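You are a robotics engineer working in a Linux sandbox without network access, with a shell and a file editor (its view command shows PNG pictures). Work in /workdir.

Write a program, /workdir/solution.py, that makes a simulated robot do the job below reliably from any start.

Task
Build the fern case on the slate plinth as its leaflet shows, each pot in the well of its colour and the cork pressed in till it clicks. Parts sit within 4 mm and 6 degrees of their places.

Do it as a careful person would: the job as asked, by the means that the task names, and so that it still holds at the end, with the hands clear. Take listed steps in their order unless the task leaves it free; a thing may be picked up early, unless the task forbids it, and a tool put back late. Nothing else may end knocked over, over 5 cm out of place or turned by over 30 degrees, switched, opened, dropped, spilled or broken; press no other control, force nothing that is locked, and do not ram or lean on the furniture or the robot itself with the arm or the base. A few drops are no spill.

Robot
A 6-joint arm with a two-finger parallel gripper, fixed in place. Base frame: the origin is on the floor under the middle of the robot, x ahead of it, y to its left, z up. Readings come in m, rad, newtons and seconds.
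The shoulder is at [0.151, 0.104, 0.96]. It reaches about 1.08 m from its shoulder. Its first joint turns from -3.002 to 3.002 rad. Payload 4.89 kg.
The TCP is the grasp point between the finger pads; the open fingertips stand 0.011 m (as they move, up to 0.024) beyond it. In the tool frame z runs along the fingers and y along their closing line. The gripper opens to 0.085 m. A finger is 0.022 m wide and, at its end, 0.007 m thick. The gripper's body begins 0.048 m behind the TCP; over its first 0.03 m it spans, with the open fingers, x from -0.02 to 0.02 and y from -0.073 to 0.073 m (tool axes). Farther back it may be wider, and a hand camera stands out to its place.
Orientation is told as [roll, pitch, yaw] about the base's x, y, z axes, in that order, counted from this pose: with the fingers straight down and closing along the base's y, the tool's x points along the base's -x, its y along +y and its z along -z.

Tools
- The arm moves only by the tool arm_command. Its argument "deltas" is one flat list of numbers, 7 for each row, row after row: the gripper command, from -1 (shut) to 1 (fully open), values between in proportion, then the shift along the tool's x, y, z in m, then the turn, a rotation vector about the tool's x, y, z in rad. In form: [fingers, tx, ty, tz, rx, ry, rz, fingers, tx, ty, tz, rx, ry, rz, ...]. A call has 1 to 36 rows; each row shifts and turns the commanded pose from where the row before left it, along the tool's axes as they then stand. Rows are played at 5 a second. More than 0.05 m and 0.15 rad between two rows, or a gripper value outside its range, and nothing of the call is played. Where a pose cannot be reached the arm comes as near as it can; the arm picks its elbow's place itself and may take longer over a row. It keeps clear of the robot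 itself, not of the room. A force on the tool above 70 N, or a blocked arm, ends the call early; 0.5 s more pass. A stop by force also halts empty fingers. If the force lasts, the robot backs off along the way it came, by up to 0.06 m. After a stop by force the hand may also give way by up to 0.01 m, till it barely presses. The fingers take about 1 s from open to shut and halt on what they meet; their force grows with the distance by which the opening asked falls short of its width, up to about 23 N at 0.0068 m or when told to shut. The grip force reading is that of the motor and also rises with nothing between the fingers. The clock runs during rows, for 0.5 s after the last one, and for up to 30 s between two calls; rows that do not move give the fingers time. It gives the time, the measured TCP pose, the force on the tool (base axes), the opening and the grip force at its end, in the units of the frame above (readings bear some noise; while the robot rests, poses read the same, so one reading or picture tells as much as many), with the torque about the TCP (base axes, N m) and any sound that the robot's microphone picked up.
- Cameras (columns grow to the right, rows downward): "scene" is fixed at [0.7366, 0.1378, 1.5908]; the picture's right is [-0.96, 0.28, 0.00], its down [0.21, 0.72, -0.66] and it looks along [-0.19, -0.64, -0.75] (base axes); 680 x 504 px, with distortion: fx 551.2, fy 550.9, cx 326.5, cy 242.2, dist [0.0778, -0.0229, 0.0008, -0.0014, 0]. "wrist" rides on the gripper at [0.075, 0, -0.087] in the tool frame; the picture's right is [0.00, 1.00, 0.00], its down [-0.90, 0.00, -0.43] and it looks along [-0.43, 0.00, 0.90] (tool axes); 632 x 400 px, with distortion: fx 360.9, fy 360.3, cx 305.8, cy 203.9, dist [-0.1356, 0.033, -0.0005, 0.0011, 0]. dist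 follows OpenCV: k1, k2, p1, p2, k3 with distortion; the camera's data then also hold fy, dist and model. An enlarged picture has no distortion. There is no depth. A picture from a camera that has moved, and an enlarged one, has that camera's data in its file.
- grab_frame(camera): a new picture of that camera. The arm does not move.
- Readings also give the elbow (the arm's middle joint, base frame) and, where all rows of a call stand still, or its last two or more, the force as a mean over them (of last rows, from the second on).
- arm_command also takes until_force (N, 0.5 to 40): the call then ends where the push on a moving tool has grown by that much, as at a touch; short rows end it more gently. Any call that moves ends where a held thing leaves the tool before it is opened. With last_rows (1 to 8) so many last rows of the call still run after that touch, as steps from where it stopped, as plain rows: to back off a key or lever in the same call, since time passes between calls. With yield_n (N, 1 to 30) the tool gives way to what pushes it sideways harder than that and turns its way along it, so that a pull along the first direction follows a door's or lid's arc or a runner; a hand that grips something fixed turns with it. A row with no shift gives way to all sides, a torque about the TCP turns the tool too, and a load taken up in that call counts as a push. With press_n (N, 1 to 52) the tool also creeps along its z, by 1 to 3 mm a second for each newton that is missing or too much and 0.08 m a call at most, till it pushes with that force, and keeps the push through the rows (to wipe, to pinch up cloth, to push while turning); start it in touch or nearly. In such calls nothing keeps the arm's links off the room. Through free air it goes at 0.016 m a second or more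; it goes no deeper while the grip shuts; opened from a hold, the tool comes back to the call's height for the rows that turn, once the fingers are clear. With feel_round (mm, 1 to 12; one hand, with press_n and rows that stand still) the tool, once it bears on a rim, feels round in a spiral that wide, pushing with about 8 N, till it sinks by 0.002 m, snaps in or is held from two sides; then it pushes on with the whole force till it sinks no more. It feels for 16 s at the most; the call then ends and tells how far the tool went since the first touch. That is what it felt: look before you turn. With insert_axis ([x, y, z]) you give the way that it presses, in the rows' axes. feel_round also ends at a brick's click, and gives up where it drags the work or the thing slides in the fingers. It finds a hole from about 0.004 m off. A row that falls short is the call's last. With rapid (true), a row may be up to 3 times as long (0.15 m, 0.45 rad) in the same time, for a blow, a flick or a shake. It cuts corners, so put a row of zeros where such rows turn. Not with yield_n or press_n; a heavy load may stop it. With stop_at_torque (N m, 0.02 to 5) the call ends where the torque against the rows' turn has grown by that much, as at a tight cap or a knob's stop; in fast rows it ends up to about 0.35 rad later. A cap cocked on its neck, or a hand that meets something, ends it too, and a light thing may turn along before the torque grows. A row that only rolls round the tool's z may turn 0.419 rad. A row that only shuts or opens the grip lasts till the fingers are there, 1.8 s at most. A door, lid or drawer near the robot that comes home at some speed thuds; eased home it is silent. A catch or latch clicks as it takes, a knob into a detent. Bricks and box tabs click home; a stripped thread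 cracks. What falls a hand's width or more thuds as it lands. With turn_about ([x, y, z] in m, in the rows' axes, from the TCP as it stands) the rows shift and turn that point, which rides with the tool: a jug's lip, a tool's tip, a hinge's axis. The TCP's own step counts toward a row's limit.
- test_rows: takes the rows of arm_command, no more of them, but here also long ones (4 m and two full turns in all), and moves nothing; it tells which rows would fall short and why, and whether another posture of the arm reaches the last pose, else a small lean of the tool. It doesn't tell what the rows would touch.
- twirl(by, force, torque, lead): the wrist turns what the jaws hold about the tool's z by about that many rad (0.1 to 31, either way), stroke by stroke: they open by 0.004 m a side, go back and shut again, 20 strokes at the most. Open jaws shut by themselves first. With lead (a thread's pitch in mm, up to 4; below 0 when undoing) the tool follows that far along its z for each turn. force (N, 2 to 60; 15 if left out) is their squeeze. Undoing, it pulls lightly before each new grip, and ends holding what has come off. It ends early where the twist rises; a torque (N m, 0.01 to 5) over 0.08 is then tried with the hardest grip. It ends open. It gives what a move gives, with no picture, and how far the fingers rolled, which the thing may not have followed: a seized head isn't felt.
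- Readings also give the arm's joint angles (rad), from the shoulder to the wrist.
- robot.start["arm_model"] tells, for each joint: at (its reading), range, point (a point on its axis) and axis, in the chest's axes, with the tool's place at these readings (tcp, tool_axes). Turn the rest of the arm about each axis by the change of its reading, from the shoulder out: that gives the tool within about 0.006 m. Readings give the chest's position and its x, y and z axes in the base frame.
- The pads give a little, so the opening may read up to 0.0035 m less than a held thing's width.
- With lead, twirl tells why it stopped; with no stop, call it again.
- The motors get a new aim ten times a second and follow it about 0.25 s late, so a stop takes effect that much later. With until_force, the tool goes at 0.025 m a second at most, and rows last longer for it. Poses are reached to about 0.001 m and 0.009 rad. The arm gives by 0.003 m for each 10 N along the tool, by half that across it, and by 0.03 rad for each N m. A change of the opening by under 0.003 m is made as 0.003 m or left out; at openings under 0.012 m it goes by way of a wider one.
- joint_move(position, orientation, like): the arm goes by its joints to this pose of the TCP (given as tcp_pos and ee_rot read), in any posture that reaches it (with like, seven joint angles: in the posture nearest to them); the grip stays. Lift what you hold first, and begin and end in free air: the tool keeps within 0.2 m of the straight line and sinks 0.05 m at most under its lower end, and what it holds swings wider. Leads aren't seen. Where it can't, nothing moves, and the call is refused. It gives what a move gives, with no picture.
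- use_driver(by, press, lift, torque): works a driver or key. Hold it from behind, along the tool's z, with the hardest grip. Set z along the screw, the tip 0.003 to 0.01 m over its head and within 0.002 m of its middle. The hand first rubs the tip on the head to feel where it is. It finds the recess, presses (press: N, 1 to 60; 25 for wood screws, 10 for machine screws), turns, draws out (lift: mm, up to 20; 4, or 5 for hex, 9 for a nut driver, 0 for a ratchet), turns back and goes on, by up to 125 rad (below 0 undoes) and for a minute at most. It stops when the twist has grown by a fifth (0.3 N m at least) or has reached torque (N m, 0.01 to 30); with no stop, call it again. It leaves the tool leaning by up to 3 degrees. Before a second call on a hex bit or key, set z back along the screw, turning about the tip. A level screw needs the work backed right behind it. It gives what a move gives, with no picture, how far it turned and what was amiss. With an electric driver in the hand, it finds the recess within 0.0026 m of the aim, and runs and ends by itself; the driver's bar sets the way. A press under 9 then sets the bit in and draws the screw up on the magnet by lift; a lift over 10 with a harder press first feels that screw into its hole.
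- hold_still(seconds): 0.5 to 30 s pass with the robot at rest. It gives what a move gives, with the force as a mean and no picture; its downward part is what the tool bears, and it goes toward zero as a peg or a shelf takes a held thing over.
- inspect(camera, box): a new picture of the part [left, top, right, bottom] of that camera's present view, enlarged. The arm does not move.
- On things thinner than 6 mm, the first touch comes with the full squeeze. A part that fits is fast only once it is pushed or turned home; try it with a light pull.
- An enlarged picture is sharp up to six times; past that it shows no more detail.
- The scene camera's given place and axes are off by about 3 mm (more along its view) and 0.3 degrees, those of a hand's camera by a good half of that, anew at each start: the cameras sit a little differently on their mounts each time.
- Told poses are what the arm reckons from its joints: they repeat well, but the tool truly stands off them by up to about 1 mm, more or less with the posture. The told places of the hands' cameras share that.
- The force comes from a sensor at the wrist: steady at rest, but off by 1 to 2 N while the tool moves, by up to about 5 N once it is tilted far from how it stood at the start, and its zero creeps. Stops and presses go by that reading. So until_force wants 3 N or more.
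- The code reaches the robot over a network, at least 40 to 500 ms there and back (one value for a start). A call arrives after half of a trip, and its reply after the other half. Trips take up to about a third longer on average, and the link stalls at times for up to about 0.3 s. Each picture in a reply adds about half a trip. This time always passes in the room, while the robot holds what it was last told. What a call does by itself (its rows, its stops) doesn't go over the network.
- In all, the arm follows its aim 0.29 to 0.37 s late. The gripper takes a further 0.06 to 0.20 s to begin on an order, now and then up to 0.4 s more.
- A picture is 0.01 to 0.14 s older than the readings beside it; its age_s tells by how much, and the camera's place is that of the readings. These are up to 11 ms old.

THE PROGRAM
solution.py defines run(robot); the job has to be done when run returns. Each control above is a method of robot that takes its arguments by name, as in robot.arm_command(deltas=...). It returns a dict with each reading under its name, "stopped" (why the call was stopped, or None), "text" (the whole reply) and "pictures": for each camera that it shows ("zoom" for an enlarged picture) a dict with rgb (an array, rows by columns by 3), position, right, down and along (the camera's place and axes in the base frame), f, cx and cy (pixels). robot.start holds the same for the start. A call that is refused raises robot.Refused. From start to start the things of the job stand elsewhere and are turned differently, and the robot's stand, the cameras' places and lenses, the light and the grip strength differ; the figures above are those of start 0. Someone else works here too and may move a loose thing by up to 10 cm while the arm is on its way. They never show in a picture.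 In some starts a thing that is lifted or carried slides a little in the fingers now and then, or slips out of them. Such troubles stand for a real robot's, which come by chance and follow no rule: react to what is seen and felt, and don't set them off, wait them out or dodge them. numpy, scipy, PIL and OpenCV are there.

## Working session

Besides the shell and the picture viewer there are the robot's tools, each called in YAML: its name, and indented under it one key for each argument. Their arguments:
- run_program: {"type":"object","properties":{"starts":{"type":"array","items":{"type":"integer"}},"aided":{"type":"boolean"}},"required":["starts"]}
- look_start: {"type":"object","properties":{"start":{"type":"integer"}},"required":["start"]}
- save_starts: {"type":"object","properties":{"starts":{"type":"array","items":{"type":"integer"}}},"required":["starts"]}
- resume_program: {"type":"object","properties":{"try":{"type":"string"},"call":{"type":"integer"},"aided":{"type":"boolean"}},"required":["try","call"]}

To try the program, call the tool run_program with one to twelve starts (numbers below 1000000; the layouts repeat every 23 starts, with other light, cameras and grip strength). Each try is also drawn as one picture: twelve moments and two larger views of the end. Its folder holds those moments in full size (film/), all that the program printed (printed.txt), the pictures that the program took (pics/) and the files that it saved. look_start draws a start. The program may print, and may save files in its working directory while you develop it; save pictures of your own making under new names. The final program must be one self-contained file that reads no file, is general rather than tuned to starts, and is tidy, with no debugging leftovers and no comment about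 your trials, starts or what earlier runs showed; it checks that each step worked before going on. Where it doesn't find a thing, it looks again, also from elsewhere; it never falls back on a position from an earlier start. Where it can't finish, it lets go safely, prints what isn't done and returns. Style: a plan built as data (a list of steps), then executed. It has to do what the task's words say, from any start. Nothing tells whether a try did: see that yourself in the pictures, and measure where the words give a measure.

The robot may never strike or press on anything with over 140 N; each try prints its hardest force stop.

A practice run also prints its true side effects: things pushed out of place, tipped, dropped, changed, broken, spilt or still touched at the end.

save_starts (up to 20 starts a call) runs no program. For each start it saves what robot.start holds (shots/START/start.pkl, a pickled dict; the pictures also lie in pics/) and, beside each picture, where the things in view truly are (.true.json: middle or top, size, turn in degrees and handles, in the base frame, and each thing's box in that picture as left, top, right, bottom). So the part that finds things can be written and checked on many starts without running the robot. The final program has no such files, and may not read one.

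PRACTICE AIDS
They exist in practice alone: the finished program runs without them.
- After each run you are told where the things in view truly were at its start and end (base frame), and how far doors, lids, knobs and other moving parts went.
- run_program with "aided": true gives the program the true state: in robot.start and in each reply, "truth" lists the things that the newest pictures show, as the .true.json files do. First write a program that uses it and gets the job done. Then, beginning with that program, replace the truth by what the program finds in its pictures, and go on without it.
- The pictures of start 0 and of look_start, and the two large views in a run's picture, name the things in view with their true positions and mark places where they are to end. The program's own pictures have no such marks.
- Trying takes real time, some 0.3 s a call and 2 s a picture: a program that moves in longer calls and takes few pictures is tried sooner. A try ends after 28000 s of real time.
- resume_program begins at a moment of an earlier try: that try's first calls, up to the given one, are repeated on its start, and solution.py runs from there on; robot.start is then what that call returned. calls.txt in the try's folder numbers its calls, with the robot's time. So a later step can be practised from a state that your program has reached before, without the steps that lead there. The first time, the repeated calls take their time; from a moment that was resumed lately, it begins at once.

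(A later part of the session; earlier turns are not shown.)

```bash
cd /workdir; cat parts/d_vision.py
```

```text
# ------------------------------------------------------------------ pictures and edge fits

EDGE_CONTRAST = 14.0
TRUSTED = 0.42                   # the share of a thing's edges that the pictures have to bear out
MOUNT_SPREAD = np.array([1.7 * MM] * 3 + [0.18 * DEG] * 3)


class View:
    """A picture, the camera's pose, and the parts of the robot that stood before it."""

    def __init__(self, picture, place, hiders=()):
        self.image = picture["rgb"].astype(np.float32)
        self.size = np.array(self.image.shape[1::-1])
        self.focal = np.array([picture["f"], picture.get("fy", picture["f"])])
        self.centre = np.array([picture["cx"], picture["cy"]])
        self.distortion = picture.get("dist", np.zeros(5))
        self.place, self.hiders = place, list(hiders)
        self.slopes = {}

    @property
    def eye(self):
        return self.place[:3, 3]

    def pixels(self, local):
        """Where points of the camera's frame fall in the picture."""
        x, y = np.clip(local[..., :2] / np.maximum(local[..., 2:], MM), -1.5, 1.5).T
        k1, k2, p1, p2, k3 = self.distortion
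        r2 = x * x + y * y
        gain = 1 + r2 * (k1 + r2 * (k2 + r2 * k3))
        bent = [x * gain + 2 * p1 * x * y + p2 * (r2 + 2 * x * x), y * gain + p1 * (r2 + 2 * y * y) + 2 * p2 * x * y]
        return np.transpose(bent) * self.focal + self.centre

    def project(self, points):
        return self.pixels(apply(inverse(self.place), points))

    def sees(self, points, hiders=(), margin=1.5 * MM):
        """Which points lie in the picture with nothing before them."""
        pixels = self.project(points)
        seen = np.all((pixels > 4) & (pixels < self.size - 5), axis=1)
        for solid, place in (*self.hiders, *hiders):
            back = inverse(place)
            seen[seen] = ~solid.hides(apply(back, points[seen]), apply(back, self.eye), margin)
        return seen

    def slope(self, blur):
        """The colour gradient, squared as a complex number; a step's size is its contrast."""
        if blur not in self.slopes:
            smooth = cv2.GaussianBlur(self.image, (0, 0), blur) * (1.25 * math.hypot(blur, 0.8))
            across, down = (cv2.Sobel(smooth, cv2.CV_32F, *order, ksize=1) for order in ((1, 0), (0, 1)))
            self.slopes[blur] = np.dstack([(across ** 2 - down ** 2).sum(axis=2), 2 * (across * down).sum(axis=2)])
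        return self.slopes[blur]


def sample(image, pixels):
    """The image's values at a table of pixel positions."""
    return cv2.remap(image, pixels.astype(np.float32), None, cv2.INTER_LINEAR, borderMode=cv2.BORDER_CONSTANT)


class Trace:
    """The edges of a shape that one view can see, to be matched with those in its picture."""

    def __init__(self, view, shape, place, hiders=()):
        edges = shape.edges(apply(inverse(place), view.eye))
        edges = edges[view.sees(apply(place, edges[:, :3]), hiders)]
        local = inverse(view.place) @ place
        self.view, self.scale = view, view.focal[0] / max(apply(local, shape.middle)[2], 0.05)
        ahead = view.pixels(apply(local, edges[:, :3] + MM * edges[:, 3:])) - view.pixels(apply(local, edges[:, :3]))
        length = np.linalg.norm(ahead, axis=1)
        long_enough = length > 0.12 * MM * self.scale
        self.points = edges[long_enough, :3]
        self.along = ahead[long_enough] / length[long_enough, None]
        self.normal = self.along[:, ::-1] * [-1, 1]
        x, y = self.normal.T
        self.doubled = np.c_[x * x - y * y, 2 * x * y].astype(np.float32)

    def pixels(self, local):
        return self.view.pixels(apply(local, self.points))

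    def agreement(self, pixels, width):
        """For each table row of positions, how many samples lie on an edge that runs their way."""
        slope = sample(self.view.slope(float(np.clip(round(width * self.scale), 1, 4))), pixels)
        size = np.hypot(slope[..., 0], slope[..., 1])
        along = slope[..., 0] * self.doubled[:, 0] + slope[..., 1] * self.doubled[:, 1]
        return (np.maximum(along, 0) ** 2 / (size + 1e-3) / (size + EDGE_CONTRAST ** 2)).sum(axis=1)

    def match(self, pixels, reach):
        """The offset of the picture's likeliest edge along each sample's normal, and its weight."""
        reach = max(reach * self.scale, 1.2)
        offsets = np.arange(-round(4 * reach), round(4 * reach) + 1) * 0.5
        across = pixels[:, None] + offsets[:, None] * self.normal[:, None]
        slope = sum(sample(self.view.slope(1.0), across + step * self.along[:, None]) for step in (-2, 0, 2)) / 3
        strength = np.sqrt(np.maximum(np.einsum("nok,nk->no", slope, self.doubled), 0))
        before, here, after = strength[:, :-2], strength[:, 1:-1], strength[:, 2:]
        worth = here * (here >= before) * (here > after) * np.exp(-0.5 * (offsets[1:-1] / reach) ** 2)
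        best = np.arange(len(pixels)), worth.argmax(axis=1)
        bend = np.minimum(before[best] - 2 * here[best] + after[best], -1e-6)
        offset = offsets[1:-1][best[1]] + np.clip(0.25 * (before[best] - after[best]) / bend, -0.25, 0.25)
        return offset, (worth[best] > 0) * here[best] ** 2 / (here[best] ** 2 + EDGE_CONTRAST ** 2)


class Alignment:
    """Seeks the unknowns that lay traces on the edges in their pictures.

    placings(unknowns) gives each trace's pose in its camera's frame; spread tells how far from
    zero each unknown is likely to be.
    """

    def __init__(self, traces, placings, spread):
        self.traces, self.placings, self.spread = traces, placings, np.array(spread, float)
        self.free = np.flatnonzero(self.spread)
        self.unknowns = np.zeros(len(spread))
        self.used = [index for index, trace in enumerate(traces) if len(trace.points)]
        self.count = sum(len(trace.points) for trace in traces)

    def pixels(self, unknowns):
        placings = self.placings(unknowns)
        return [self.traces[index].pixels(placings[index]) for index in self.used]

    def linearised(self):
        """Each trace with its pixels, and how they move when a free unknown grows by its spread."""
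        pixels = self.pixels(self.unknowns)
        moved = [self.pixels(self.unknowns + 0.01 * step) for step in np.diag(self.spread)[self.free]]
        return [(self.traces[index], pixels[k], np.array([(step[k] - pixels[k]) / 0.01 for step in moved]))
                for k, index in enumerate(self.used)]

    def search(self):
        """Tries many values at random, then fewer and fewer around the best."""
        chance = np.random.default_rng(0)
        terms = self.linearised()
        best = np.zeros((1, len(self.free)))
        for scatter, count, width in ((1.0, 3000, 0.7 * MM), (0.25, 50, 0.5 * MM), (0.08, 25, 0.3 * MM)):
            trials = best + scatter * chance.normal(size=(count, *best.shape))
            trials = np.vstack([best, trials.reshape(-1, len(self.free))])
            score = sum(trace.agreement(pixels + np.tensordot(trials, slopes, 1), width)
                        for trace, pixels, slopes in terms) / self.count
            best = trials[np.argsort(0.004 * (trials ** 2).sum(axis=1) - score)[:30]]
        self.unknowns[self.free] += best[0] * self.spread[self.free]

    def refine(self, reaches=(0.8 * MM, 0.5 * MM, 0.3 * MM, 0.3 * MM)):
        """Robust least squares on the distances to the matched edges."""
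        for reach in reaches:
            rows, offsets, weights, limits = [], [], [], []
            for trace, pixels, slopes in self.linearised():
                offset, weight = trace.match(pixels, reach)
                rows.append(np.einsum("knc,nc->nk", slopes, trace.normal))
                offsets.append(offset)
                weights.append(weight / (1 + (0.2 * MM * trace.scale) ** 2))
                limits.append(np.full(len(offset), max(0.5 * reach * trace.scale, 0.6)))
            rows, offsets, weights, limits = (np.concatenate(part) for part in (rows, offsets, weights, limits))
            now, step = self.unknowns[self.free] / self.spread[self.free], np.zeros(len(self.free))
            for _ in range(4):
                weighted = rows.T * (weights / (1 + ((offsets - rows @ step) / limits) ** 2))
                step = np.linalg.solve(weighted @ rows + np.eye(len(step)), weighted @ offsets - now)
            self.unknowns[self.free] += step * self.spread[self.free]

    def support(self):
        """The share of the samples that lie on an edge."""
        pixels = self.pixels(self.unknowns)
        return sum(self.traces[index].agreement(pixels[k][None], 0.3 * MM)[0]
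                   for k, index in enumerate(self.used)) / self.count


@dataclass
class Fit:
    motion: np.ndarray
    support: float
    count: int


def fit(items, views, spread, pivot, hiders=()):
    """The motion of a rigid group of shapes, each with its pose, that suits the pictures best.

    spread holds the likely shifts and turns along the axes of the pose pivot.
    """
    pairs = [(view, shape, place) for view in views for shape, place in items]
    before = np.array([inverse(view.place) @ pivot for view, _, _ in pairs])
    after = np.array([inverse(pivot) @ place for _, _, place in pairs])
    unknowns, motion = np.zeros(6), np.eye(4)
    for rough in (True, False):
        traces = []
        for view, shape, place in pairs:
            others = bodies_of((other, motion @ there) for other, there in items if there is not place)
            traces.append(Trace(view, shape, motion @ place, [*hiders, *others]))
        alignment = Alignment(traces, lambda values: before @ twist(values[:3], values[3:]) @ after, spread)
        if alignment.count < 12:
            return Fit(np.eye(4), 0.0, alignment.count)
        alignment.unknowns = unknowns
        if rough:
            alignment.search()
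        alignment.refine()
        motion = pivot @ twist(unknowns[:3], unknowns[3:]) @ inverse(pivot)
    return Fit(motion, alignment.support(), alignment.count)


def measure(shape, place, views, spread, pivot, hiders):
    """A fit of one shape that also finds out which way its sides face."""
    if shape.blank is None:
        return fit([(shape, place)], views, spread, pivot, hiders)

    def evidence(there):
        traces = [Trace(view, shape, there, hiders) for view in views]
        return sum(trace.agreement(trace.pixels(inverse(trace.view.place) @ there)[None], 0.3 * MM)[0]
                   - 0.4 * len(trace.points) for trace in traces if len(trace.points))

    starts = [place @ pose(yaw=yaw) for yaw in np.arange(5) * QUARTER / 5]
    found, start = max(((fit([(shape.blank, start)], views, spread, pivot, hiders), start) for start in starts),
                       key=lambda pair: pair[0].support)
    best = max((found.motion @ start @ pose(yaw=quarters * QUARTER) for quarters in range(4)), key=evidence)
    return Fit(best @ inverse(place), found.support, found.count)


def bodies_of(items):
    return [(solid, place) for shape, place in items for solid in shape.solids]


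def place_of(picture):
    return frame_of(picture["position"], [picture["right"], picture["down"], picture["along"]])


class Cameras:
    """Takes pictures, and keeps what has been learnt about the cameras' true poses."""

    def __init__(self, arm):
        self.arm, self.lenses = arm, arm.robot.start["pictures"]
        tool = frame_of(arm.tool[:3, 3], arm.robot.start["arm_model"]["tool_axes"])
        self.mount = self.told_mount = inverse(tool) @ place_of(self.lenses["wrist"])
        self.scene = place_of(self.lenses["scene"])

    def view(self, camera, picture):
        tool = self.arm.tool
        fingers = [(solid, tool) for solid in finger_solids(round(self.arm.opening / MM))]
        if camera == "wrist":
            return View(picture, tool @ self.mount, fingers)
        return View(picture, self.scene, fingers + self.arm.linkage.bodies(tool))

    def box(self, camera, points):
        """The part of a camera's picture around some points, or None if they lie outside it."""
        lens = self.view(camera, self.lenses[camera])
        pixels = lens.project(points)
        low, high = np.maximum(pixels.min(axis=0) - 10, 0), np.minimum(pixels.max(axis=0) + 10, lens.size)
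        if np.any(high - low < 15):
            return None
        half = lens.size / 2 * max(((high - low) / lens.size).max(), 0.2)
        middle = np.clip((low + high) / 2, half, lens.size - half)
        return [int(value) for value in (*(middle - half), *(middle + half))]

    def look(self, camera, points=None):
        """A new view, enlarged around the points if some are given."""
        box = None if points is None else self.box(camera, points)
        if box is None:
            picture = self.arm.robot.grab_frame(camera=camera)["pictures"][camera]
        else:
            picture = self.arm.robot.inspect(camera=camera, box=box)["pictures"]["zoom"]
        if camera == "wrist":
            self.arm.locate(place_of(picture) @ inverse(self.told_mount))
        return self.view(camera, picture)

    def calibrate_wrist(self, views, plinth):
        """Corrects the wrist camera's mount from views of the plinth; gives the plinth's pose."""
        tools = [view.place @ inverse(self.mount) for view in views]
        for view in views[:1], views:
            plinth = fit([(PLINTH, plinth)], view, (3 * MM, 3 * MM, 2 * MM, 0, 0, 0.03), plinth).motion @ plinth
        guesses = [fit([(PLINTH, plinth)], [view], (2 * MM,) * 3 + (0.004,) * 3, plinth).motion @ plinth
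                   for view in views]

        def placings(values):
            mount = self.mount @ twist(values[:3], values[3:6])
            return [inverse(tool @ mount) @ plinth @ pose(*values[6:]) for tool in tools]

        def mismatch(values):
            marks = square(80, PLINTH_TOP) * MM
            return np.r_[values[:6] / MOUNT_SPREAD * 0.15, np.ravel([
                view.pixels(apply(local, marks)) - view.project(apply(guess, marks))
                for view, guess, local in zip(views, guesses, placings(values))])]

        values = least_squares(mismatch, np.zeros(10), x_scale=MM, loss="soft_l1", f_scale=0.5).x
        if np.abs(mismatch(values)).max() > 6:
            raise Setback("the views of the plinth don't agree")
        plinth, self.mount = plinth @ pose(*values[6:]), self.mount @ twist(values[:3], values[3:6])
        return plinth

    def calibrate_scene(self, view, plinth):
        """Corrects the scene camera's pose from a view of the plinth."""
        for spread, pivot in (((6 * MM, 6 * MM, 0, 0, 0, 0.005), plinth),
                              ((3 * MM, 3 * MM, 5 * MM, 0.005, 0.005, 0.005), view.place)):
            found = fit([(PLINTH, plinth)], [view], spread, pivot)
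            if found.support >= TRUSTED:
                self.scene = view.place = inverse(found.motion) @ view.place
```

```bash
cd /workdir; cat parts/f_plan.py
```

```text
# ------------------------------------------------------------------- parts and the plan

@dataclass(eq=False)
class Kind:
    """A sort of part and the way to handle it; measures are millimetres."""
    name: str
    shape: Shape
    marks: list
    width: float                 # between the pads
    floor: float                 # the lowest height on the part that the pads may reach
    bite: float                  # from the fingertips to the middle of the hold
    turns: int                   # how many evenly spaced ways the fingers can close on it
    entry: float                 # how far it travels inside its seat
    tolerance: tuple             # how well it has to be lined up along its x and y
    offsets: tuple = (0,)        # of the hold from the part's axis, along the closing line
    play: tuple = (0.5 * MM, 0.5 * MM, 0.3 * MM, 0.003, 0.003, 0.005)
    stand: Shape = None          # the piece of a holder or rack that it waits in


FERN = Kind("fern pot", POT, pot_marks(TERRACOTTA), 37, 27, 9, 24, WELL_DEPTH, (1.0, 1.0))
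NERVE_PLANT = Kind("nerve plant pot", POT, pot_marks(WHITE), 37, 27, 9, 24, WELL_DEPTH, (1.0, 1.0))
MOSS = Kind("moss pot", POT, pot_marks(BLUE), 37, 27, 9, 24, WELL_DEPTH, (1.0, 1.0))
CORNER_POST = Kind("corner post", POST, POST_MARKS, 18, POST_TOP - 30, 15, 4, TENON, (0.5, 0.5), stand=POST_STAND,
                   play=(0.1 * MM, 0.1 * MM, 0.1 * MM, 0.006, 0.006, 0.01))
CLEAR_PANE = Kind("pane", PANE, PANE_MARKS, 3, PANE_TOP - 32, 16, 2, POST_BODY, (1.0, 0.35), stand=PANE_STAND)
OAK_FRAME = Kind("oak frame", FRAME, FRAME_MARKS, 23.2, 2.5, 7, 4, PIN, (1.0, 1.0), offsets=(-59.4, 59.4))
GLAZED_ROOF = Kind("roof", ROOF, ROOF_MARKS, 34, ROOF_TOP - 15, 8, 24, SPIGOT, (1.0, 1.0))
VENT_CORK = Kind("cork", CORK, CORK_MARKS, 26, SHANK + 2.5, 7, 24, SHANK, (0.7, 0.7))
PARTS_LIST = {OAK_FRAME: 1, GLAZED_ROOF: 1, CORNER_POST: 4, CLEAR_PANE: 4, FERN: 1, MOSS: 1, NERVE_PLANT: 1, VENT_CORK: 1}
POTS = FERN, NERVE_PLANT, MOSS


@dataclass(eq=False)
class Step:
    """One part to put in its seat, a pose in the plinth's frame; the plinth's front faces -y."""
    label: str
    kind: Kind
    seat: np.ndarray
    guides: tuple = ()           # the steps whose parts take this one
    clicks: bool = False


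def seat(x, y, z, quarters=0):
    return pose(x * MM, y * MM, (PLINTH_TOP + z) * MM, quarters * QUARTER)


def make_plan(wells):
    """The leaflet's steps in their order; wells gives each pot's well."""
    eaves = POST_BODY + FRAME_THICKNESS - SPIGOT
    posts = "front left post", "front right post", "back right post", "back left post"
    return [
        Step("fern pot", FERN, seat(*wells[FERN], -WELL_DEPTH)),
        Step("nerve plant pot", NERVE_PLANT, seat(*wells[NERVE_PLANT], -WELL_DEPTH)),
        Step("moss pot", MOSS, seat(*wells[MOSS], -WELL_DEPTH)),
        Step("front left post", CORNER_POST, seat(-60, -60, -TENON, 0)),
        Step("front right post", CORNER_POST, seat(60, -60, -TENON, 1)),
        Step("back right post", CORNER_POST, seat(60, 60, -TENON, 2)),
        Step("back left post", CORNER_POST, seat(-60, 60, -TENON, 3)),
        Step("back pane", CLEAR_PANE, seat(0, 60, 0, 0), ("back left post", "back right post")),
        Step("left pane", CLEAR_PANE, seat(-60, 0, 0, 1), ("front left post", "back left post")),
        Step("front pane", CLEAR_PANE, seat(0, -60, 0, 0), ("front left post", "front right post")),
        Step("right pane", CLEAR_PANE, seat(60, 0, 0, 1), ("front right post", "back right post")),
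        Step("oak frame", OAK_FRAME, seat(0, 0, POST_BODY), posts),
        Step("roof", GLAZED_ROOF, seat(0, 0, eaves), ("oak frame",)),
        Step("cork", VENT_CORK, seat(0, 0, eaves + ROOF_TOP - SHANK), ("roof",), clicks=True),
    ]


# ------------------------------------------------------------- the room and the grips in it

FINGER_GAP = 6 * MM
LEAST_CLEARANCE, AMPLE_CLEARANCE = 1.5 * MM, 12 * MM
LEANS = [lean * DEG for lean in sorted(range(-45, 46, 5), key=abs)]


@dataclass(eq=False)
class Thing:
    shape: Shape
    place: np.ndarray
    kind: Kind = None
    step: Step = None
    seat: np.ndarray = None

    @property
    def cloud(self):
        return apply(self.place, self.shape.cloud)

    @property
    def middle(self):
        return apply(self.place, self.shape.middle)


class Room:
    """What is known to stand on the table, and the walls behind its edges."""

    def __init__(self, table, outline=(), walls=()):
        self.table, self.outline, self.walls = table, np.float32(outline), walls
        self.things, self.plinth = [], None
        self.stands = []

    def add(self, thing):
        self.things.append(thing)
        return thing

    def note_stand(self, thing):
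        """Keeps in mind the piece of a holder or rack around a part, for it stays when the part goes."""
        if thing.kind.stand and abs(thing.place[2, 3] - self.table - STAND_FLOOR * MM) < 3 * MM:
            stand = Thing(thing.kind.stand, raised(thing.place, -STAND_FLOOR * MM))
            self.stands = [stand, *(other for other in self.stands if gap(other.place, stand.place)[0] > 30 * MM)]

    def is_free(self, point):
        """Whether a point lies over the table and beside all that is known to stand there."""
        def depth(outline):
            return cv2.pointPolygonTest(outline, tuple(point[:2]), True)

        footprints = (cv2.convexHull(thing.cloud[:, :2].astype(np.float32)) for thing in self.things)
        return depth(self.outline) > -10 * MM and all(depth(footprint) < -8 * MM for footprint in footprints)

    def waiting(self, kind=None):
        return [thing for thing in self.things if thing.kind and not thing.step and kind in (None, thing.kind)]

    def case(self):
        return [self.plinth, *(thing for thing in self.things if thing.step)]

    def guides(self, step):
        return [thing for thing in self.things if thing.step and thing.step.label in step.guides]

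    def mouth(self, guides):
        """The plinth's pose as the tops of some guides have it, for they stand with some play."""
        place = self.plinth.place
        if not guides:
            return place
        tops = [thing.shape.cloud[thing.shape.cloud[:, 2] > thing.shape.high[2] - 13 * MM] for thing in guides]
        ideal = np.vstack([apply(place @ thing.seat, top) for thing, top in zip(guides, tops)])
        real = np.vstack([apply(thing.place, top) for thing, top in zip(guides, tops)])
        a, b = ((points - points.mean(axis=0)) @ [1, 1j, 0] for points in (ideal, real))
        shift = (real - ideal).mean(axis=0) * [1, 1, 0]
        return shifted(turned(place, np.angle(np.vdot(a, b)) * UP, ideal.mean(axis=0)), shift)

    def others(self, *left_out):
        return [thing for thing in self.things if thing not in left_out]

    def hiders(self, *left_out):
        return bodies_of((thing.shape, thing.place) for thing in self.others(*left_out) + self.stands)

    def cloud(self, *left_out):
        return np.vstack([np.empty((0, 3)), *(thing.cloud for thing in self.others(*left_out) + self.stands)])

    def highest(self, a, b, *left_out):
        """The height of the things along the way between two points; no less than that of a waiting post."""
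        cloud, way = self.cloud(*left_out), (b - a)[:2]
        shares = np.clip((cloud - a)[:, :2] @ way / (way @ way + 1e-9), 0, 1)
        near = np.linalg.norm((cloud - a)[:, :2] - shares[:, None] * way, axis=1) < 0.14
        return cloud[near, 2].max(initial=self.table + STAND_FLOOR * MM + POST.high[2])

    def clearance(self, bodies, cloud):
        """How near some solids come to a cloud of points, the table and the walls."""
        least = AMPLE_CLEARANCE
        for solid, place in bodies:
            corners = apply(place, solid.corners)
            near = np.all((cloud > corners.min(axis=0) - least) & (cloud < corners.max(axis=0) + least), axis=1)
            least = min(solid.distance(apply(inverse(place), cloud[near])).min(initial=least),
                        *(offset - (corners @ normal).max() for normal, offset in self.walls), least)
            if min(least, corners[:, 2].min() - self.table) < LEAST_CLEARANCE:
                return 0.0
        return least


@dataclass(frozen=True)
class Grip:
    """A way to hold a part. The hand leans about its closing line, so the pads stay upright."""
    kind: Kind
    azimuth: float
    offset: float
    lean: float

    @property
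    def hold(self):
        """The upright frame in the middle of the hold, in the part's frame."""
        height = self.kind.floor + 11 * abs(math.sin(self.lean)) + self.kind.bite * math.cos(self.lean)
        return pose(yaw=self.azimuth) @ pose(0, self.offset * MM, height * MM)

    @property
    def tool(self):
        back = self.kind.bite * MM - fingertip(self.kind.width * MM)
        return self.hold @ twist(turn=(0, self.lean, 0)) @ FINGERS_DOWN @ pose(z=back)

    @property
    def opening(self):
        return self.kind.width * MM + 2 * FINGER_GAP


@dataclass
class Move:
    """A part's way from where it stands to a goal; cost tells how awkward that is."""
    thing: Thing
    grip: Grip
    goal: np.ndarray
    cost: float
    origin: np.ndarray = None


class Planner:
    """Chooses grips that the arm can reach, clear of all other things, at both ends of a move."""

    def __init__(self, room, linkage):
        self.room, self.linkage = room, linkage

    def awkwardness(self, tool, opening, rise, cloud):
        """The cost of a pose that the tool has to leave by rising; infinite where it can't be had."""
        linkage = self.linkage
        slack, roll = linkage.slack(raised(tool, rise)), abs(linkage.roll(tool))
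        if linkage.slack(tool) < REACH_MARGIN or slack < -15 * MM or roll > ROLL_LIMIT:
            return math.inf
        clearance = AMPLE_CLEARANCE
        for height in (0, 60 * MM, 120 * MM):
            there = raised(tool, height)
            there = linkage.within_reach(there, there[:3, 3])
            fingers = [(solid, there) for solid in finger_solids(round(opening / MM))]
            clearance = min(clearance, self.room.clearance(fingers + linkage.bodies(there), cloud))
            if clearance < LEAST_CLEARANCE:
                return math.inf
        strain = max(0.0, 1 - (slack - REACH_MARGIN) / (30 * MM))
        return 0.1 * roll ** 2 + 4 * (1 - clearance / AMPLE_CLEARANCE) ** 2 + 2 * strain ** 2

    def move(self, thing, goal):
        """The best move of a thing to a goal or to a pose just like it; None if there is none."""
        kind, period, best = thing.kind, thing.shape.period, None
        cloud, entry = self.room.cloud(thing), kind.entry * MM
        azimuths = np.arange(kind.turns) * 2 * math.pi / kind.turns
        for lean, offset in itertools.product(LEANS, kind.offsets):
            base = abs(lean) / (12 * DEG)
            if best and base >= best.cost:
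                break
            grips = [Grip(kind, azimuth, offset, lean) for azimuth in azimuths]
            if not self.fits_in_hand(grips[0]):
                continue
            picks = [self.awkwardness(thing.place @ grip.tool, grip.opening, 25 * MM, cloud) for grip in grips]
            if min(picks) == math.inf:
                continue
            puts = [self.awkwardness(goal @ grip.tool, grip.opening, entry + 10 * MM, cloud) for grip in grips]
            for (grip, pick), (like, put) in itertools.product(zip(grips, picks), zip(grips, puts)):
                turn, cost = like.azimuth - grip.azimuth, base + pick + put
                if (not period or abs(wrap(turn, period)) < 1e-6) and cost < (best.cost if best else math.inf):
                    best = Move(thing, grip, goal @ pose(yaw=turn), cost)
        return best

    @staticmethod
    def fits_in_hand(grip):
        points = apply(inverse(grip.tool), grip.kind.shape.cloud)
        return all(solid.distance(points).min() > 4 * MM for solid in HAND_BODY)
```

```bash
cd /workdir; cat parts/h_job.py; cat solution.py; cat hooks.py
```

```text
# ------------------------------------------------------------------------------ the job

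ATTEMPTS = 6
HEADROOM = 30 * MM
LOOK_HEIGHT = 70 * MM
HOVER = 3.5 * MM
TOUCH = 6.0
IN_FINGERS = np.array([2 * MM, 0.7 * MM, 2 * MM, 0.012, 0.04, 0.012])
SURVEYS = [                      # places of the tool about the shoulder: radius, azimuth and height
    [(radius, azimuth + turn, height) for radius, sweep in ((near, 1), (far, -1)) for azimuth in (0.45, 0.15, -0.15)[::sweep]]
    for near, far, turn, height in ((0.5, 0.7, 0, 0.2), (0.55, 0.74, 0.04, 0.17), (0.45, 0.64, 0.1, 0.2))]
CALIBRATION = [(1.9, 0, 0.3), (0, 0.4, 0.3), (0, -0.35, 0.34), (0, 0, 0.3), (-1.9, 0, 0.3)]


class Builder:
    def __init__(self, robot):
        self.arm = Arm(robot)
        self.linkage = self.arm.linkage
        self.cameras = Cameras(self.arm)
        self.room = Room(self.linkage.base[2] - 0.2)
        eye, along = self.cameras.scene[:3, 3], self.cameras.scene[:3, 2]
        self.focus = eye + along * (self.room.table - eye[2]) / along[2]
        self.surveys = itertools.cycle(SURVEYS)
        self.stale = True      # whether the table has to be surveyed before the next step
        self.move = None       # the move whose part is in the fingers
        self.held = None       # that part's pose in the tool's frame

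    # --- getting about

    def carried(self):
        """An upright frame at the lowest end of the hand or of what it holds, in the tool's frame."""
        if self.move is None:
            return pose(z=24 * MM) @ FINGERS_DOWN
        return self.held

    def reachable(self, tool):
        return self.linkage.within_reach(tool, (tool @ self.carried())[:3, 3])

    def upright_path(self, tool, start, end, spacing=30 * MM):
        heights = np.linspace(start, end, math.ceil(abs(end - start) / spacing) + 1)[1:]
        return [self.reachable(raised(tool, height)) for height in heights]

    def follow(self, poses, **options):
        """Moves, and keeps track of what the fingers hold; tells why it was stopped, if it was."""
        stopped = self.arm.follow(poses, **options)
        self.track()
        return stopped

    def go(self, poses, **options):
        """Moves through free air."""
        stopped = self.follow(poses, **options)
        if stopped:
            raise Setback(f"the arm was {stopped}")

    def track(self):
        if self.move is None:
            return
        thing = self.move.thing
        if self.arm.opening < 0.4 * thing.kind.width * MM:
            self.room.things.remove(thing)
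            self.move = None
            raise Setback("it slipped out of the fingers")
        thing.place = self.arm.tool @ self.held

    def rise(self, height):
        self.go(self.upright_path(self.arm.aim, 0, height, 18 * MM))

    def travel(self, target):
        """Rises above the things on the way, crosses over and comes down to the target."""
        carried, start = self.carried(), self.arm.aim
        level = self.room.highest(start[:3, 3], target[:3, 3], self.move and self.move.thing) + HEADROOM
        rise, fall = (max(0.0, level - (tool @ carried)[2, 3]) for tool in (start, target))
        ends = raised(start, rise), raised(target, fall)
        distance, angle = gap(*ends)
        turn = abs(self.linkage.roll(start) - self.linkage.roll(target))
        shares = np.linspace(0, 1, math.ceil(max(distance / 0.035, max(angle, turn) / 0.12)) + 1)[1:]
        crossing = [self.reachable(tool) for tool in self.linkage.swing(*ends, carried, shares)]
        self.go(self.upright_path(start, 0, rise) + crossing + self.upright_path(target, fall, 0))

    def lower(self, target, force=TOUCH, spacing=4 * MM):
        """Goes straight down to the target or till it touches; tells how far above it ended."""
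        height = self.arm.aim[2, 3] - self.reachable(target)[2, 3]
        self.follow(self.upright_path(target, height, 0, spacing), pause=0, until_force=force)
        return self.arm.tool[2, 3] - self.reachable(target)[2, 3]

    def face(self, point, turn, pitch, distance):
        """Takes the wrist camera to where it faces a point."""
        tool = pose(yaw=self.linkage.bearing(point) + turn) @ twist(turn=(0, pitch, 0)) @ FINGERS_DOWN
        tool = shifted(tool, point - apply(tool @ self.cameras.mount, (0, 0, distance)))
        self.travel(self.linkage.within_reach(tool, point))

    # --- looking about

    def survey(self):
        """Views of the whole table from well above it, from other places than the last time."""
        base, views = self.linkage.base, []
        heading = math.atan2(*(self.focus - base)[1::-1])
        places = next(self.surveys)
        self.rise(max(0.0, base[2] + 0.14 - self.arm.aim[2, 3]))
        self.arm.fingers(FULL_OPENING)
        for index, (radius, azimuth, height) in enumerate(places):
            self.travel(shifted(pose(yaw=heading + azimuth) @ pose(radius, 0, height) @ FINGERS_DOWN, base))
            views.append(self.cameras.look("wrist"))
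            if index in (0, 3):
                views.append(self.cameras.look("scene"))
        return views

    def get_bearings(self):
        """Finds the table, the plinth and the leaflet; tells which well takes which pot."""
        views, shoulder = self.survey(), self.linkage.base[2]
        table = Chart(views, self.focus, 0.45, 6 * MM).table_height(shoulder - 0.4, shoulder)
        chart = Chart(views, self.focus, 0.75)
        room = self.room = Room(table, *chart.table_top(table))
        finder = Finder(room, chart)
        room.plinth = room.add(Thing(PLINTH, finder.plinth()))
        room.table = room.plinth.place[2, 3]
        wells = finder.wells()
        Finder(room, Chart(views, self.focus, 0.9, 8 * MM)).leaflet()
        self.calibrate()
        return wells

    def calibrate(self):
        """Measures the plinth from five sides, which also shows how both cameras truly sit."""
        room, cameras, plinth, views = self.room, self.cameras, self.room.plinth, []
        for stance in CALIBRATION:
            self.face(apply(plinth.place, (0, 0, PLINTH_TOP * MM)), *stance)
            views.append(cameras.look("wrist", plinth.cloud))
        plinth.place = cameras.calibrate_wrist(views, plinth.place)
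        room.table = plinth.place[2, 3]
        cameras.calibrate_scene(cameras.look("scene", plinth.cloud), plinth.place)

    def take_stock(self):
        finder = Finder(self.room, Chart(self.survey(), self.focus, 0.75))
        finder.case()
        finder.parts()
        self.stale = False

    # --- measuring

    def measure_waiting(self, thing):
        """Measures a part where it waits."""
        view = self.cameras.look("wrist", apply(thing.place, thing.shape.halo))
        turn = 0.12 if thing.shape.blank else 0.05 * bool(thing.shape.period)
        found = measure(thing.shape, thing.place, [view], (3 * MM, 3 * MM, 0, 0, 0, turn), pose(*thing.middle),
                        self.room.hiders(thing))
        if found.support < TRUSTED:
            self.room.things.remove(thing)
            raise Setback("it isn't where it was")
        thing.place = found.motion @ thing.place
        self.room.note_stand(thing)

    def look_at(self, thing):
        """Both cameras' views of a part; if it is at the case, the case is measured anew in each."""
        room = self.room
        case = [member for member in room.case() if member is not thing]
        points = np.vstack([thing.cloud, *(member.cloud for member in case)])
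        points = points[np.linalg.norm(points - thing.place[:3, 3], axis=1) < 0.11]
        wrist, scene = (self.cameras.look(camera, points) for camera in ("wrist", "scene"))
        self.track()
        if np.linalg.norm((thing.middle - room.plinth.middle)[:2]) > 0.11:
            return [wrist, scene]
        by_wrist, by_scene = (fit([(member.shape, member.place) for member in case], [view], (MM, MM, 0, 0, 0, 0.004),
                                  room.plinth.place, room.hiders(*case)) for view in (wrist, scene))
        if max(by_wrist.support, by_scene.support) < TRUSTED:
            raise Setback("the plinth isn't where it was")
        motion = by_wrist.motion if by_wrist.support >= TRUSTED else np.eye(4)
        for member in case:
            member.place = motion @ member.place
        if by_scene.support >= TRUSTED:
            scene.place = motion @ inverse(by_scene.motion) @ scene.place
        return [wrist, scene]

    def measure_held(self, guides):
        """Measures how the part sits in the fingers, and how its guides stand."""
        thing, grip = self.move.thing, self.move.grip
        views = self.look_at(thing)
        for guide in guides:
            found = fit([(guide.shape, guide.place)], views, guide.kind.play, guide.place, self.room.hiders(guide))
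            if found.support >= TRUSTED:
                guide.place = found.motion @ guide.place
        spread = IN_FINGERS * [1, 1, 1, 1, 1, 3 if grip.kind.turns > 4 and thing.shape.period else 1]
        fits = [fit([(thing.shape, thing.place)], views, spread * doubt, thing.place @ grip.hold,
                    self.room.hiders(thing)) for doubt in (1, np.array([3, 1, 3, 2, 3, 2]))]
        found = fits[1] if fits[1].support > fits[0].support + 0.05 else fits[0]
        if found.support < TRUSTED:
            raise Setback("it can't be made out in the fingers")
        self.held = inverse(self.arm.tool) @ found.motion @ thing.place
        self.track()

    def check_seated(self, thing):
        """Makes sure that a part sits in its seat, from other sides too if the first look leaves doubt."""
        middle, fault = twist(thing.shape.middle), "it isn't seen in its seat"
        for turn in (None, 0.9, -0.9):
            if turn:
                self.face(thing.middle, turn, 0, 0.28)
            found = fit([(thing.shape, thing.place)], self.look_at(thing), (MM, MM, 2 * MM, 0.015, 0.015, 0.015),
                        thing.place @ middle, self.room.hiders(thing))
            if found.support >= TRUSTED:
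                thing.place = found.motion @ thing.place
                distance, angle = self.off = gap(thing.place @ middle, self.room.plinth.place @ thing.seat @ middle)
                if distance < 3 * MM and angle < 4 * DEG:
                    return
                fault = f"it sits {distance / MM:.1f} mm and {angle / DEG:.1f} degrees off"
        raise Setback(fault)

    # --- handling a part

    def choose(self, step):
        parts = self.room.waiting(step.kind)
        if not parts:
            raise Setback("it isn't found")
        planner, goal = Planner(self.room, self.linkage), self.room.plinth.place @ step.seat
        moves = [move for move in (planner.move(thing, goal) for thing in parts) if move]
        if not moves:
            raise Setback("no grip is free and within reach")
        return min(moves, key=lambda move: move.cost)

    def approach(self, step):
        """Hovers over a part for the step; chooses anew where a close look shows it to stand otherwise."""
        for _ in range(8):
            move = self.choose(step)
            expected = move.thing.place
            self.travel(raised(expected @ move.grip.tool, LOOK_HEIGHT))
            self.arm.fingers(move.grip.opening)
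            self.measure_waiting(move.thing)
            distance, angle = gap(expected, move.thing.place)
            if distance < 4 * MM and angle < 0.1:
                return move
        raise Setback("it can't be measured")

    def pick(self, move):
        arm, thing, grip = self.arm, move.thing, move.grip
        tool = thing.place @ grip.tool
        above = (thing.shape.high[2] - thing.kind.floor * MM) + 6 * MM
        self.go(self.upright_path(tool, LOOK_HEIGHT + 10 * MM, above, 15 * MM))
        if self.lower(tool, spacing=5 * MM) > 2 * MM:
            raise Setback("the fingers met something on their way down")
        arm.fingers(0)
        width = arm.opening
        if not 0.8 < width / (thing.kind.width * MM) < 1.25:
            arm.fingers(max(grip.opening, width + 2 * FINGER_GAP))
            raise Setback(f"the fingers closed to {width / MM:.1f} mm")
        self.move, self.held, move.origin = move, inverse(arm.tool) @ thing.place, thing.place
        self.go(self.upright_path(arm.aim, 0, 30 * MM, 10 * MM), pause=0)

    def aim(self, goal, height=0.0):
        """The pose of the tool that holds the part at a height over a goal."""
        return raised(goal, height) @ inverse(self.held)

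    def line_up(self, goal, depth, guides):
        """Brings the part just over its seat, till the pictures show it there; gives the tool's pose."""
        thing, kind = self.move.thing, self.move.thing.kind
        foot = thing.shape.cloud[thing.shape.cloud[:, 2] < 2 * MM]
        for attempt in range(8):
            over = raised(goal(), depth + HOVER)
            upright = self.aim(over)
            target = self.reachable(upright)
            path = self.arm.run_up(target, over[:3, 3]) if attempt and kind.stand else [target]
            touched = self.follow(path, until_force=TOUCH)
            if touched:
                self.rise(15 * MM)
            self.measure_held(guides)
            off = self.off = apply(inverse(goal()) @ thing.place, foot) - foot
            if not touched and np.all(np.abs(off[:, :2]) < np.array(kind.tolerance) * MM * (1 + 0.1 * attempt)):
                self.arm.aim = target
                return upright
        raise Setback("it can't be lined up with its seat")

    def set_down(self, goal, depth, guides=()):
        """Lowers the held part into a seat of some depth; goal() gives the seat's pose as last measured."""
        thing = self.move.thing
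        self.travel(self.aim(goal(), depth + 25 * MM))
        self.measure_held(guides)
        for _ in range(4):
            upright = self.line_up(goal, depth, guides)
            self.lower(raised(upright, goal()[2, 3] - thing.place[2, 3] - 6 * MM))
            above = self.above = thing.middle[2] - apply(goal(), thing.shape.middle)[2]
            if above < np.clip(0.45 * depth, 3 * MM, 7 * MM):
                return
            self.go(self.upright_path(upright, above - depth - HOVER, 8 * MM, 10 * MM))
            self.measure_held(guides)
        raise Setback("it doesn't go into its seat")

    def release(self):
        self.arm.fingers(self.move.grip.opening)
        self.move = None
        self.rise(LOOK_HEIGHT)

    def put_back(self):
        """Takes the held part back to where it came from; failing that, lowers it till it rests."""
        origin, kind = self.move.origin, self.move.thing.kind
        try:
            self.set_down(lambda: origin, (STAND_TOP - STAND_FLOOR) * MM if kind.stand else 0.0)
        except Setback:
            if self.move:
                self.travel(self.aim(origin, 50 * MM))
                self.lower(self.aim(origin, -10 * MM))
        if self.move:
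            self.release()

    def press_home(self, thing):
        """Presses the held part till it clicks, harder if it doesn't, and at last with shut fingertips."""
        for force in (30, 40):
            if not self.arm.clicked:
                self.lower(raised(self.arm.aim, -12 * MM), force, 2 * MM)
        self.release()
        if not self.arm.clicked:
            self.arm.fingers(0)
            tool = pose(*thing.place[:3, 3], yaw_of(self.arm.aim @ FINGERS_DOWN)) @ FINGERS_DOWN
            tool = raised(tool, thing.shape.high[2] + fingertip(0))
            self.travel(raised(tool, 10 * MM))
            self.lower(raised(tool, -15 * MM), 35, 2 * MM)
            self.rise(LOOK_HEIGHT)

    # --- one step, and what follows a setback

    def carry_out(self, step):
        room = self.room
        if self.stale:
            self.take_stock()
        move = self.approach(step)
        thing, guides = move.thing, room.guides(step)
        thing.seat = inverse(room.plinth.place) @ move.goal
        self.pick(move)
        self.arm.clicked = False
        self.set_down(lambda: room.mouth(guides) @ thing.seat, step.kind.entry * MM, guides)
        if step.clicks:
            self.press_home(thing)
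            if not self.arm.clicked:
                raise Stuck("no click was heard")
        else:
            self.release()
            self.check_seated(thing)
        thing.step = step

    def recover(self):
        """Empties the hand and lifts it clear."""
        self.stale = True
        if self.move:
            self.put_back()
        else:
            self.rise(LOOK_HEIGHT)

    def persist(self, label, action, *arguments):
        """Tries an action till it works, recovering from each setback."""
        for _ in range(ATTEMPTS):
            try:
                return action(*arguments)
            except Setback as setback:
                reason = str(setback)
                print(f"{label}: {reason}")
            with contextlib.suppress(Setback):
                self.recover()
        raise Stuck(reason)


def run(robot):
    builder, left = Builder(robot), ["the whole case"]
    try:
        plan = make_plan(builder.persist("survey", builder.get_bearings))
        left = [step.label for step in plan]
        for step in plan:
            builder.persist(step.label, builder.carry_out, step)
            left.remove(step.label)
        print("The fern case is built.")
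    except (Stuck, robot.Refused) as reason:
        print(f"Stopped, for {reason}. Not done: {', '.join(left)}.")
    with contextlib.suppress(Setback, robot.Refused):
        builder.recover()
import sys, glob, pickle
for _f in sorted(glob.glob('/workdir/parts/[a-z]_*.py'))+['/workdir/hooks.py']: exec(compile(open(_f).read(),_f,'exec'))
# dev only: logging wrappers, executed after the parts
import os, time, traceback
LOG=open('log.txt','w')
def log(*a): print(*a,file=LOG,flush=True)
def show(T): return '(%.2f %.2f %.2f | %.2f %.2f %.2f)'%(*(T[:3,3]*1000),*np.degrees(turn_of(T)))
SN={id(v):k for k,v in list(globals().items()) if isinstance(v,Shape)}; SN[id(POST.blank)]='POST.blank'
_fit=fit; NF=[0]; CALL=[0]
def fit(items,views,spread,pivot,hiders=()):
    f=_fit(items,views,spread,pivot,hiders); NF[0]+=1; fr=sys._getframe(1)
    while fr.f_code.co_name in('<listcomp>','<genexpr>','measure','<lambda>'): fr=fr.f_back
    who=fr.f_code.co_name
    if who!='find': log('   fit%03d %s %s x%d v%s %s sup %.2f n %d'%(NF[0],who,SN.get(id(items[-1][0])),len(items),[getattr(v,'n',0) for v in views],show(inverse(pivot)@f.motion@pivot),f.support,f.count))
    pickle.dump(dict(items=[(SN.get(id(s)),p) for s,p in items],views=[(getattr(v,'n',0),getattr(v,'cam',''),v.place,[(s.corners,p) for s,p in v.hiders]) for v in views],spread=spread,pivot=pivot,hiders=[(s.corners,p) for s,p in hiders],motion=f.motion,tag=NF[0]),FITS); FITS.flush()
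    return f
FITS=open('fits.pkl','wb'); REPLIES=open('replies.pkl','wb')
_look=Cameras.look
def look(self,camera,points=None):
    v=_look(self,camera,points); v.n=CALL[0]; v.cam=camera; return v
Cameras.look=look
def note(self,*w):
    if len(w)==4:
        P=w[2].motion@w[3]; log('   cand%03d %s col %.2f sup %.2f n %d at %.4f %.4f %.4f yaw %.1f'%(NF[0],SN.get(id(w[0])),w[1],w[2].support,w[2].count,*apply(P,w[0].middle),yaw_of(P)/DEG))
    elif not isinstance(w[0],Shape): log('   note',*w)
Finder.note=note
def bare(r):
    r=dict(r); r['pictures']={c:{k:v for k,v in p.items() if k!='rgb'} for c,p in r.get('pictures',{}).items()}; return r
class Spy:
    def __init__(s,robot): s._r=robot; s.start=robot.start; s.Refused=robot.Refused; pickle.dump(('start',{},bare(robot.start)),REPLIES)
    def __getattr__(s,name):
        f=getattr(s._r,name)
        def g(**k):
            r=f(**k); CALL[0]+=1; pickle.dump((name,k,bare(r)),REPLIES); REPLIES.flush()
            if name not in('inspect','grab_frame'):
                log(' c%d %s n%d %s t%.0f p%s r%s F%s T%s w%.4f %s %s'%(CALL[0],name[:3],len(k.get('deltas',[]))//7,{a:b for a,b in k.items() if a!='deltas'} or '',r['t'],r['tcp_pos'],r['ee_rot'],r['force'],r['ft_torque'],r['grip_width'],(r['stopped'] or '')[:60],r.get('heard','')))
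            return r
        return g
def traced(cls,name,after=None):
    f=getattr(cls,name)
    def g(self,*a,**k):
        log('>',name,*[getattr(x,'label','') for x in a])
        try: r=f(self,*a,**k)
        except Setback as e: log('  SETBACK in',name,e); raise
        if after: log('  =',name,after(self,r,*a))
        return r
    setattr(cls,name,g)
for _n in ('carry_out','pick','release','put_back','recover','survey','press_home'): traced(Builder,_n)
traced(Builder,'calibrate',lambda s,r:'plinth %s mount %s walls %s'%(show(s.room.plinth.place),show(inverse(s.cameras.told_mount)@s.cameras.mount),[(round(math.degrees(math.atan2(n[1],n[0]))),round(float(x),2)) for n,x in s.room.walls]))
traced(Builder,'take_stock',lambda s,r:''.join('\n      stock %s %.4f %.4f %.4f yaw %.1f tilt %.0f'%(t.kind.name,*t.middle,yaw_of(t.place)/DEG,tilt_of(t.place)/DEG) for t in s.room.waiting()))
traced(Builder,'set_down',lambda s,r,*a:'above %.1f'%(s.above*1e3))
traced(Builder,'choose',lambda s,m,*a:'az %.0f lean %.0f off %.0f cost %.1f'%(m.grip.azimuth/DEG,m.grip.lean/DEG,m.grip.offset,m.cost))
traced(Builder,'measure_held',lambda s,r,*a:'grip %s goal %s'%(show(inverse(s.move.grip.hold)@s.move.grip.tool@s.held@s.move.grip.hold),show(inverse(s.move.goal)@s.move.thing.place)))
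traced(Builder,'line_up',lambda s,r,*a:np.abs(s.off).max(0).round(5)*1e3)
traced(Builder,'check_seated',lambda s,r,t:'%s %.1f mm %.1f deg'%(show(inverse(s.room.plinth.place@t.seat)@t.place),s.off[0]*1e3,s.off[1]/DEG))
_run=run
def run(robot):
    try: _run(Spy(robot))
    except Exception: log(traceback.format_exc()); raise
```

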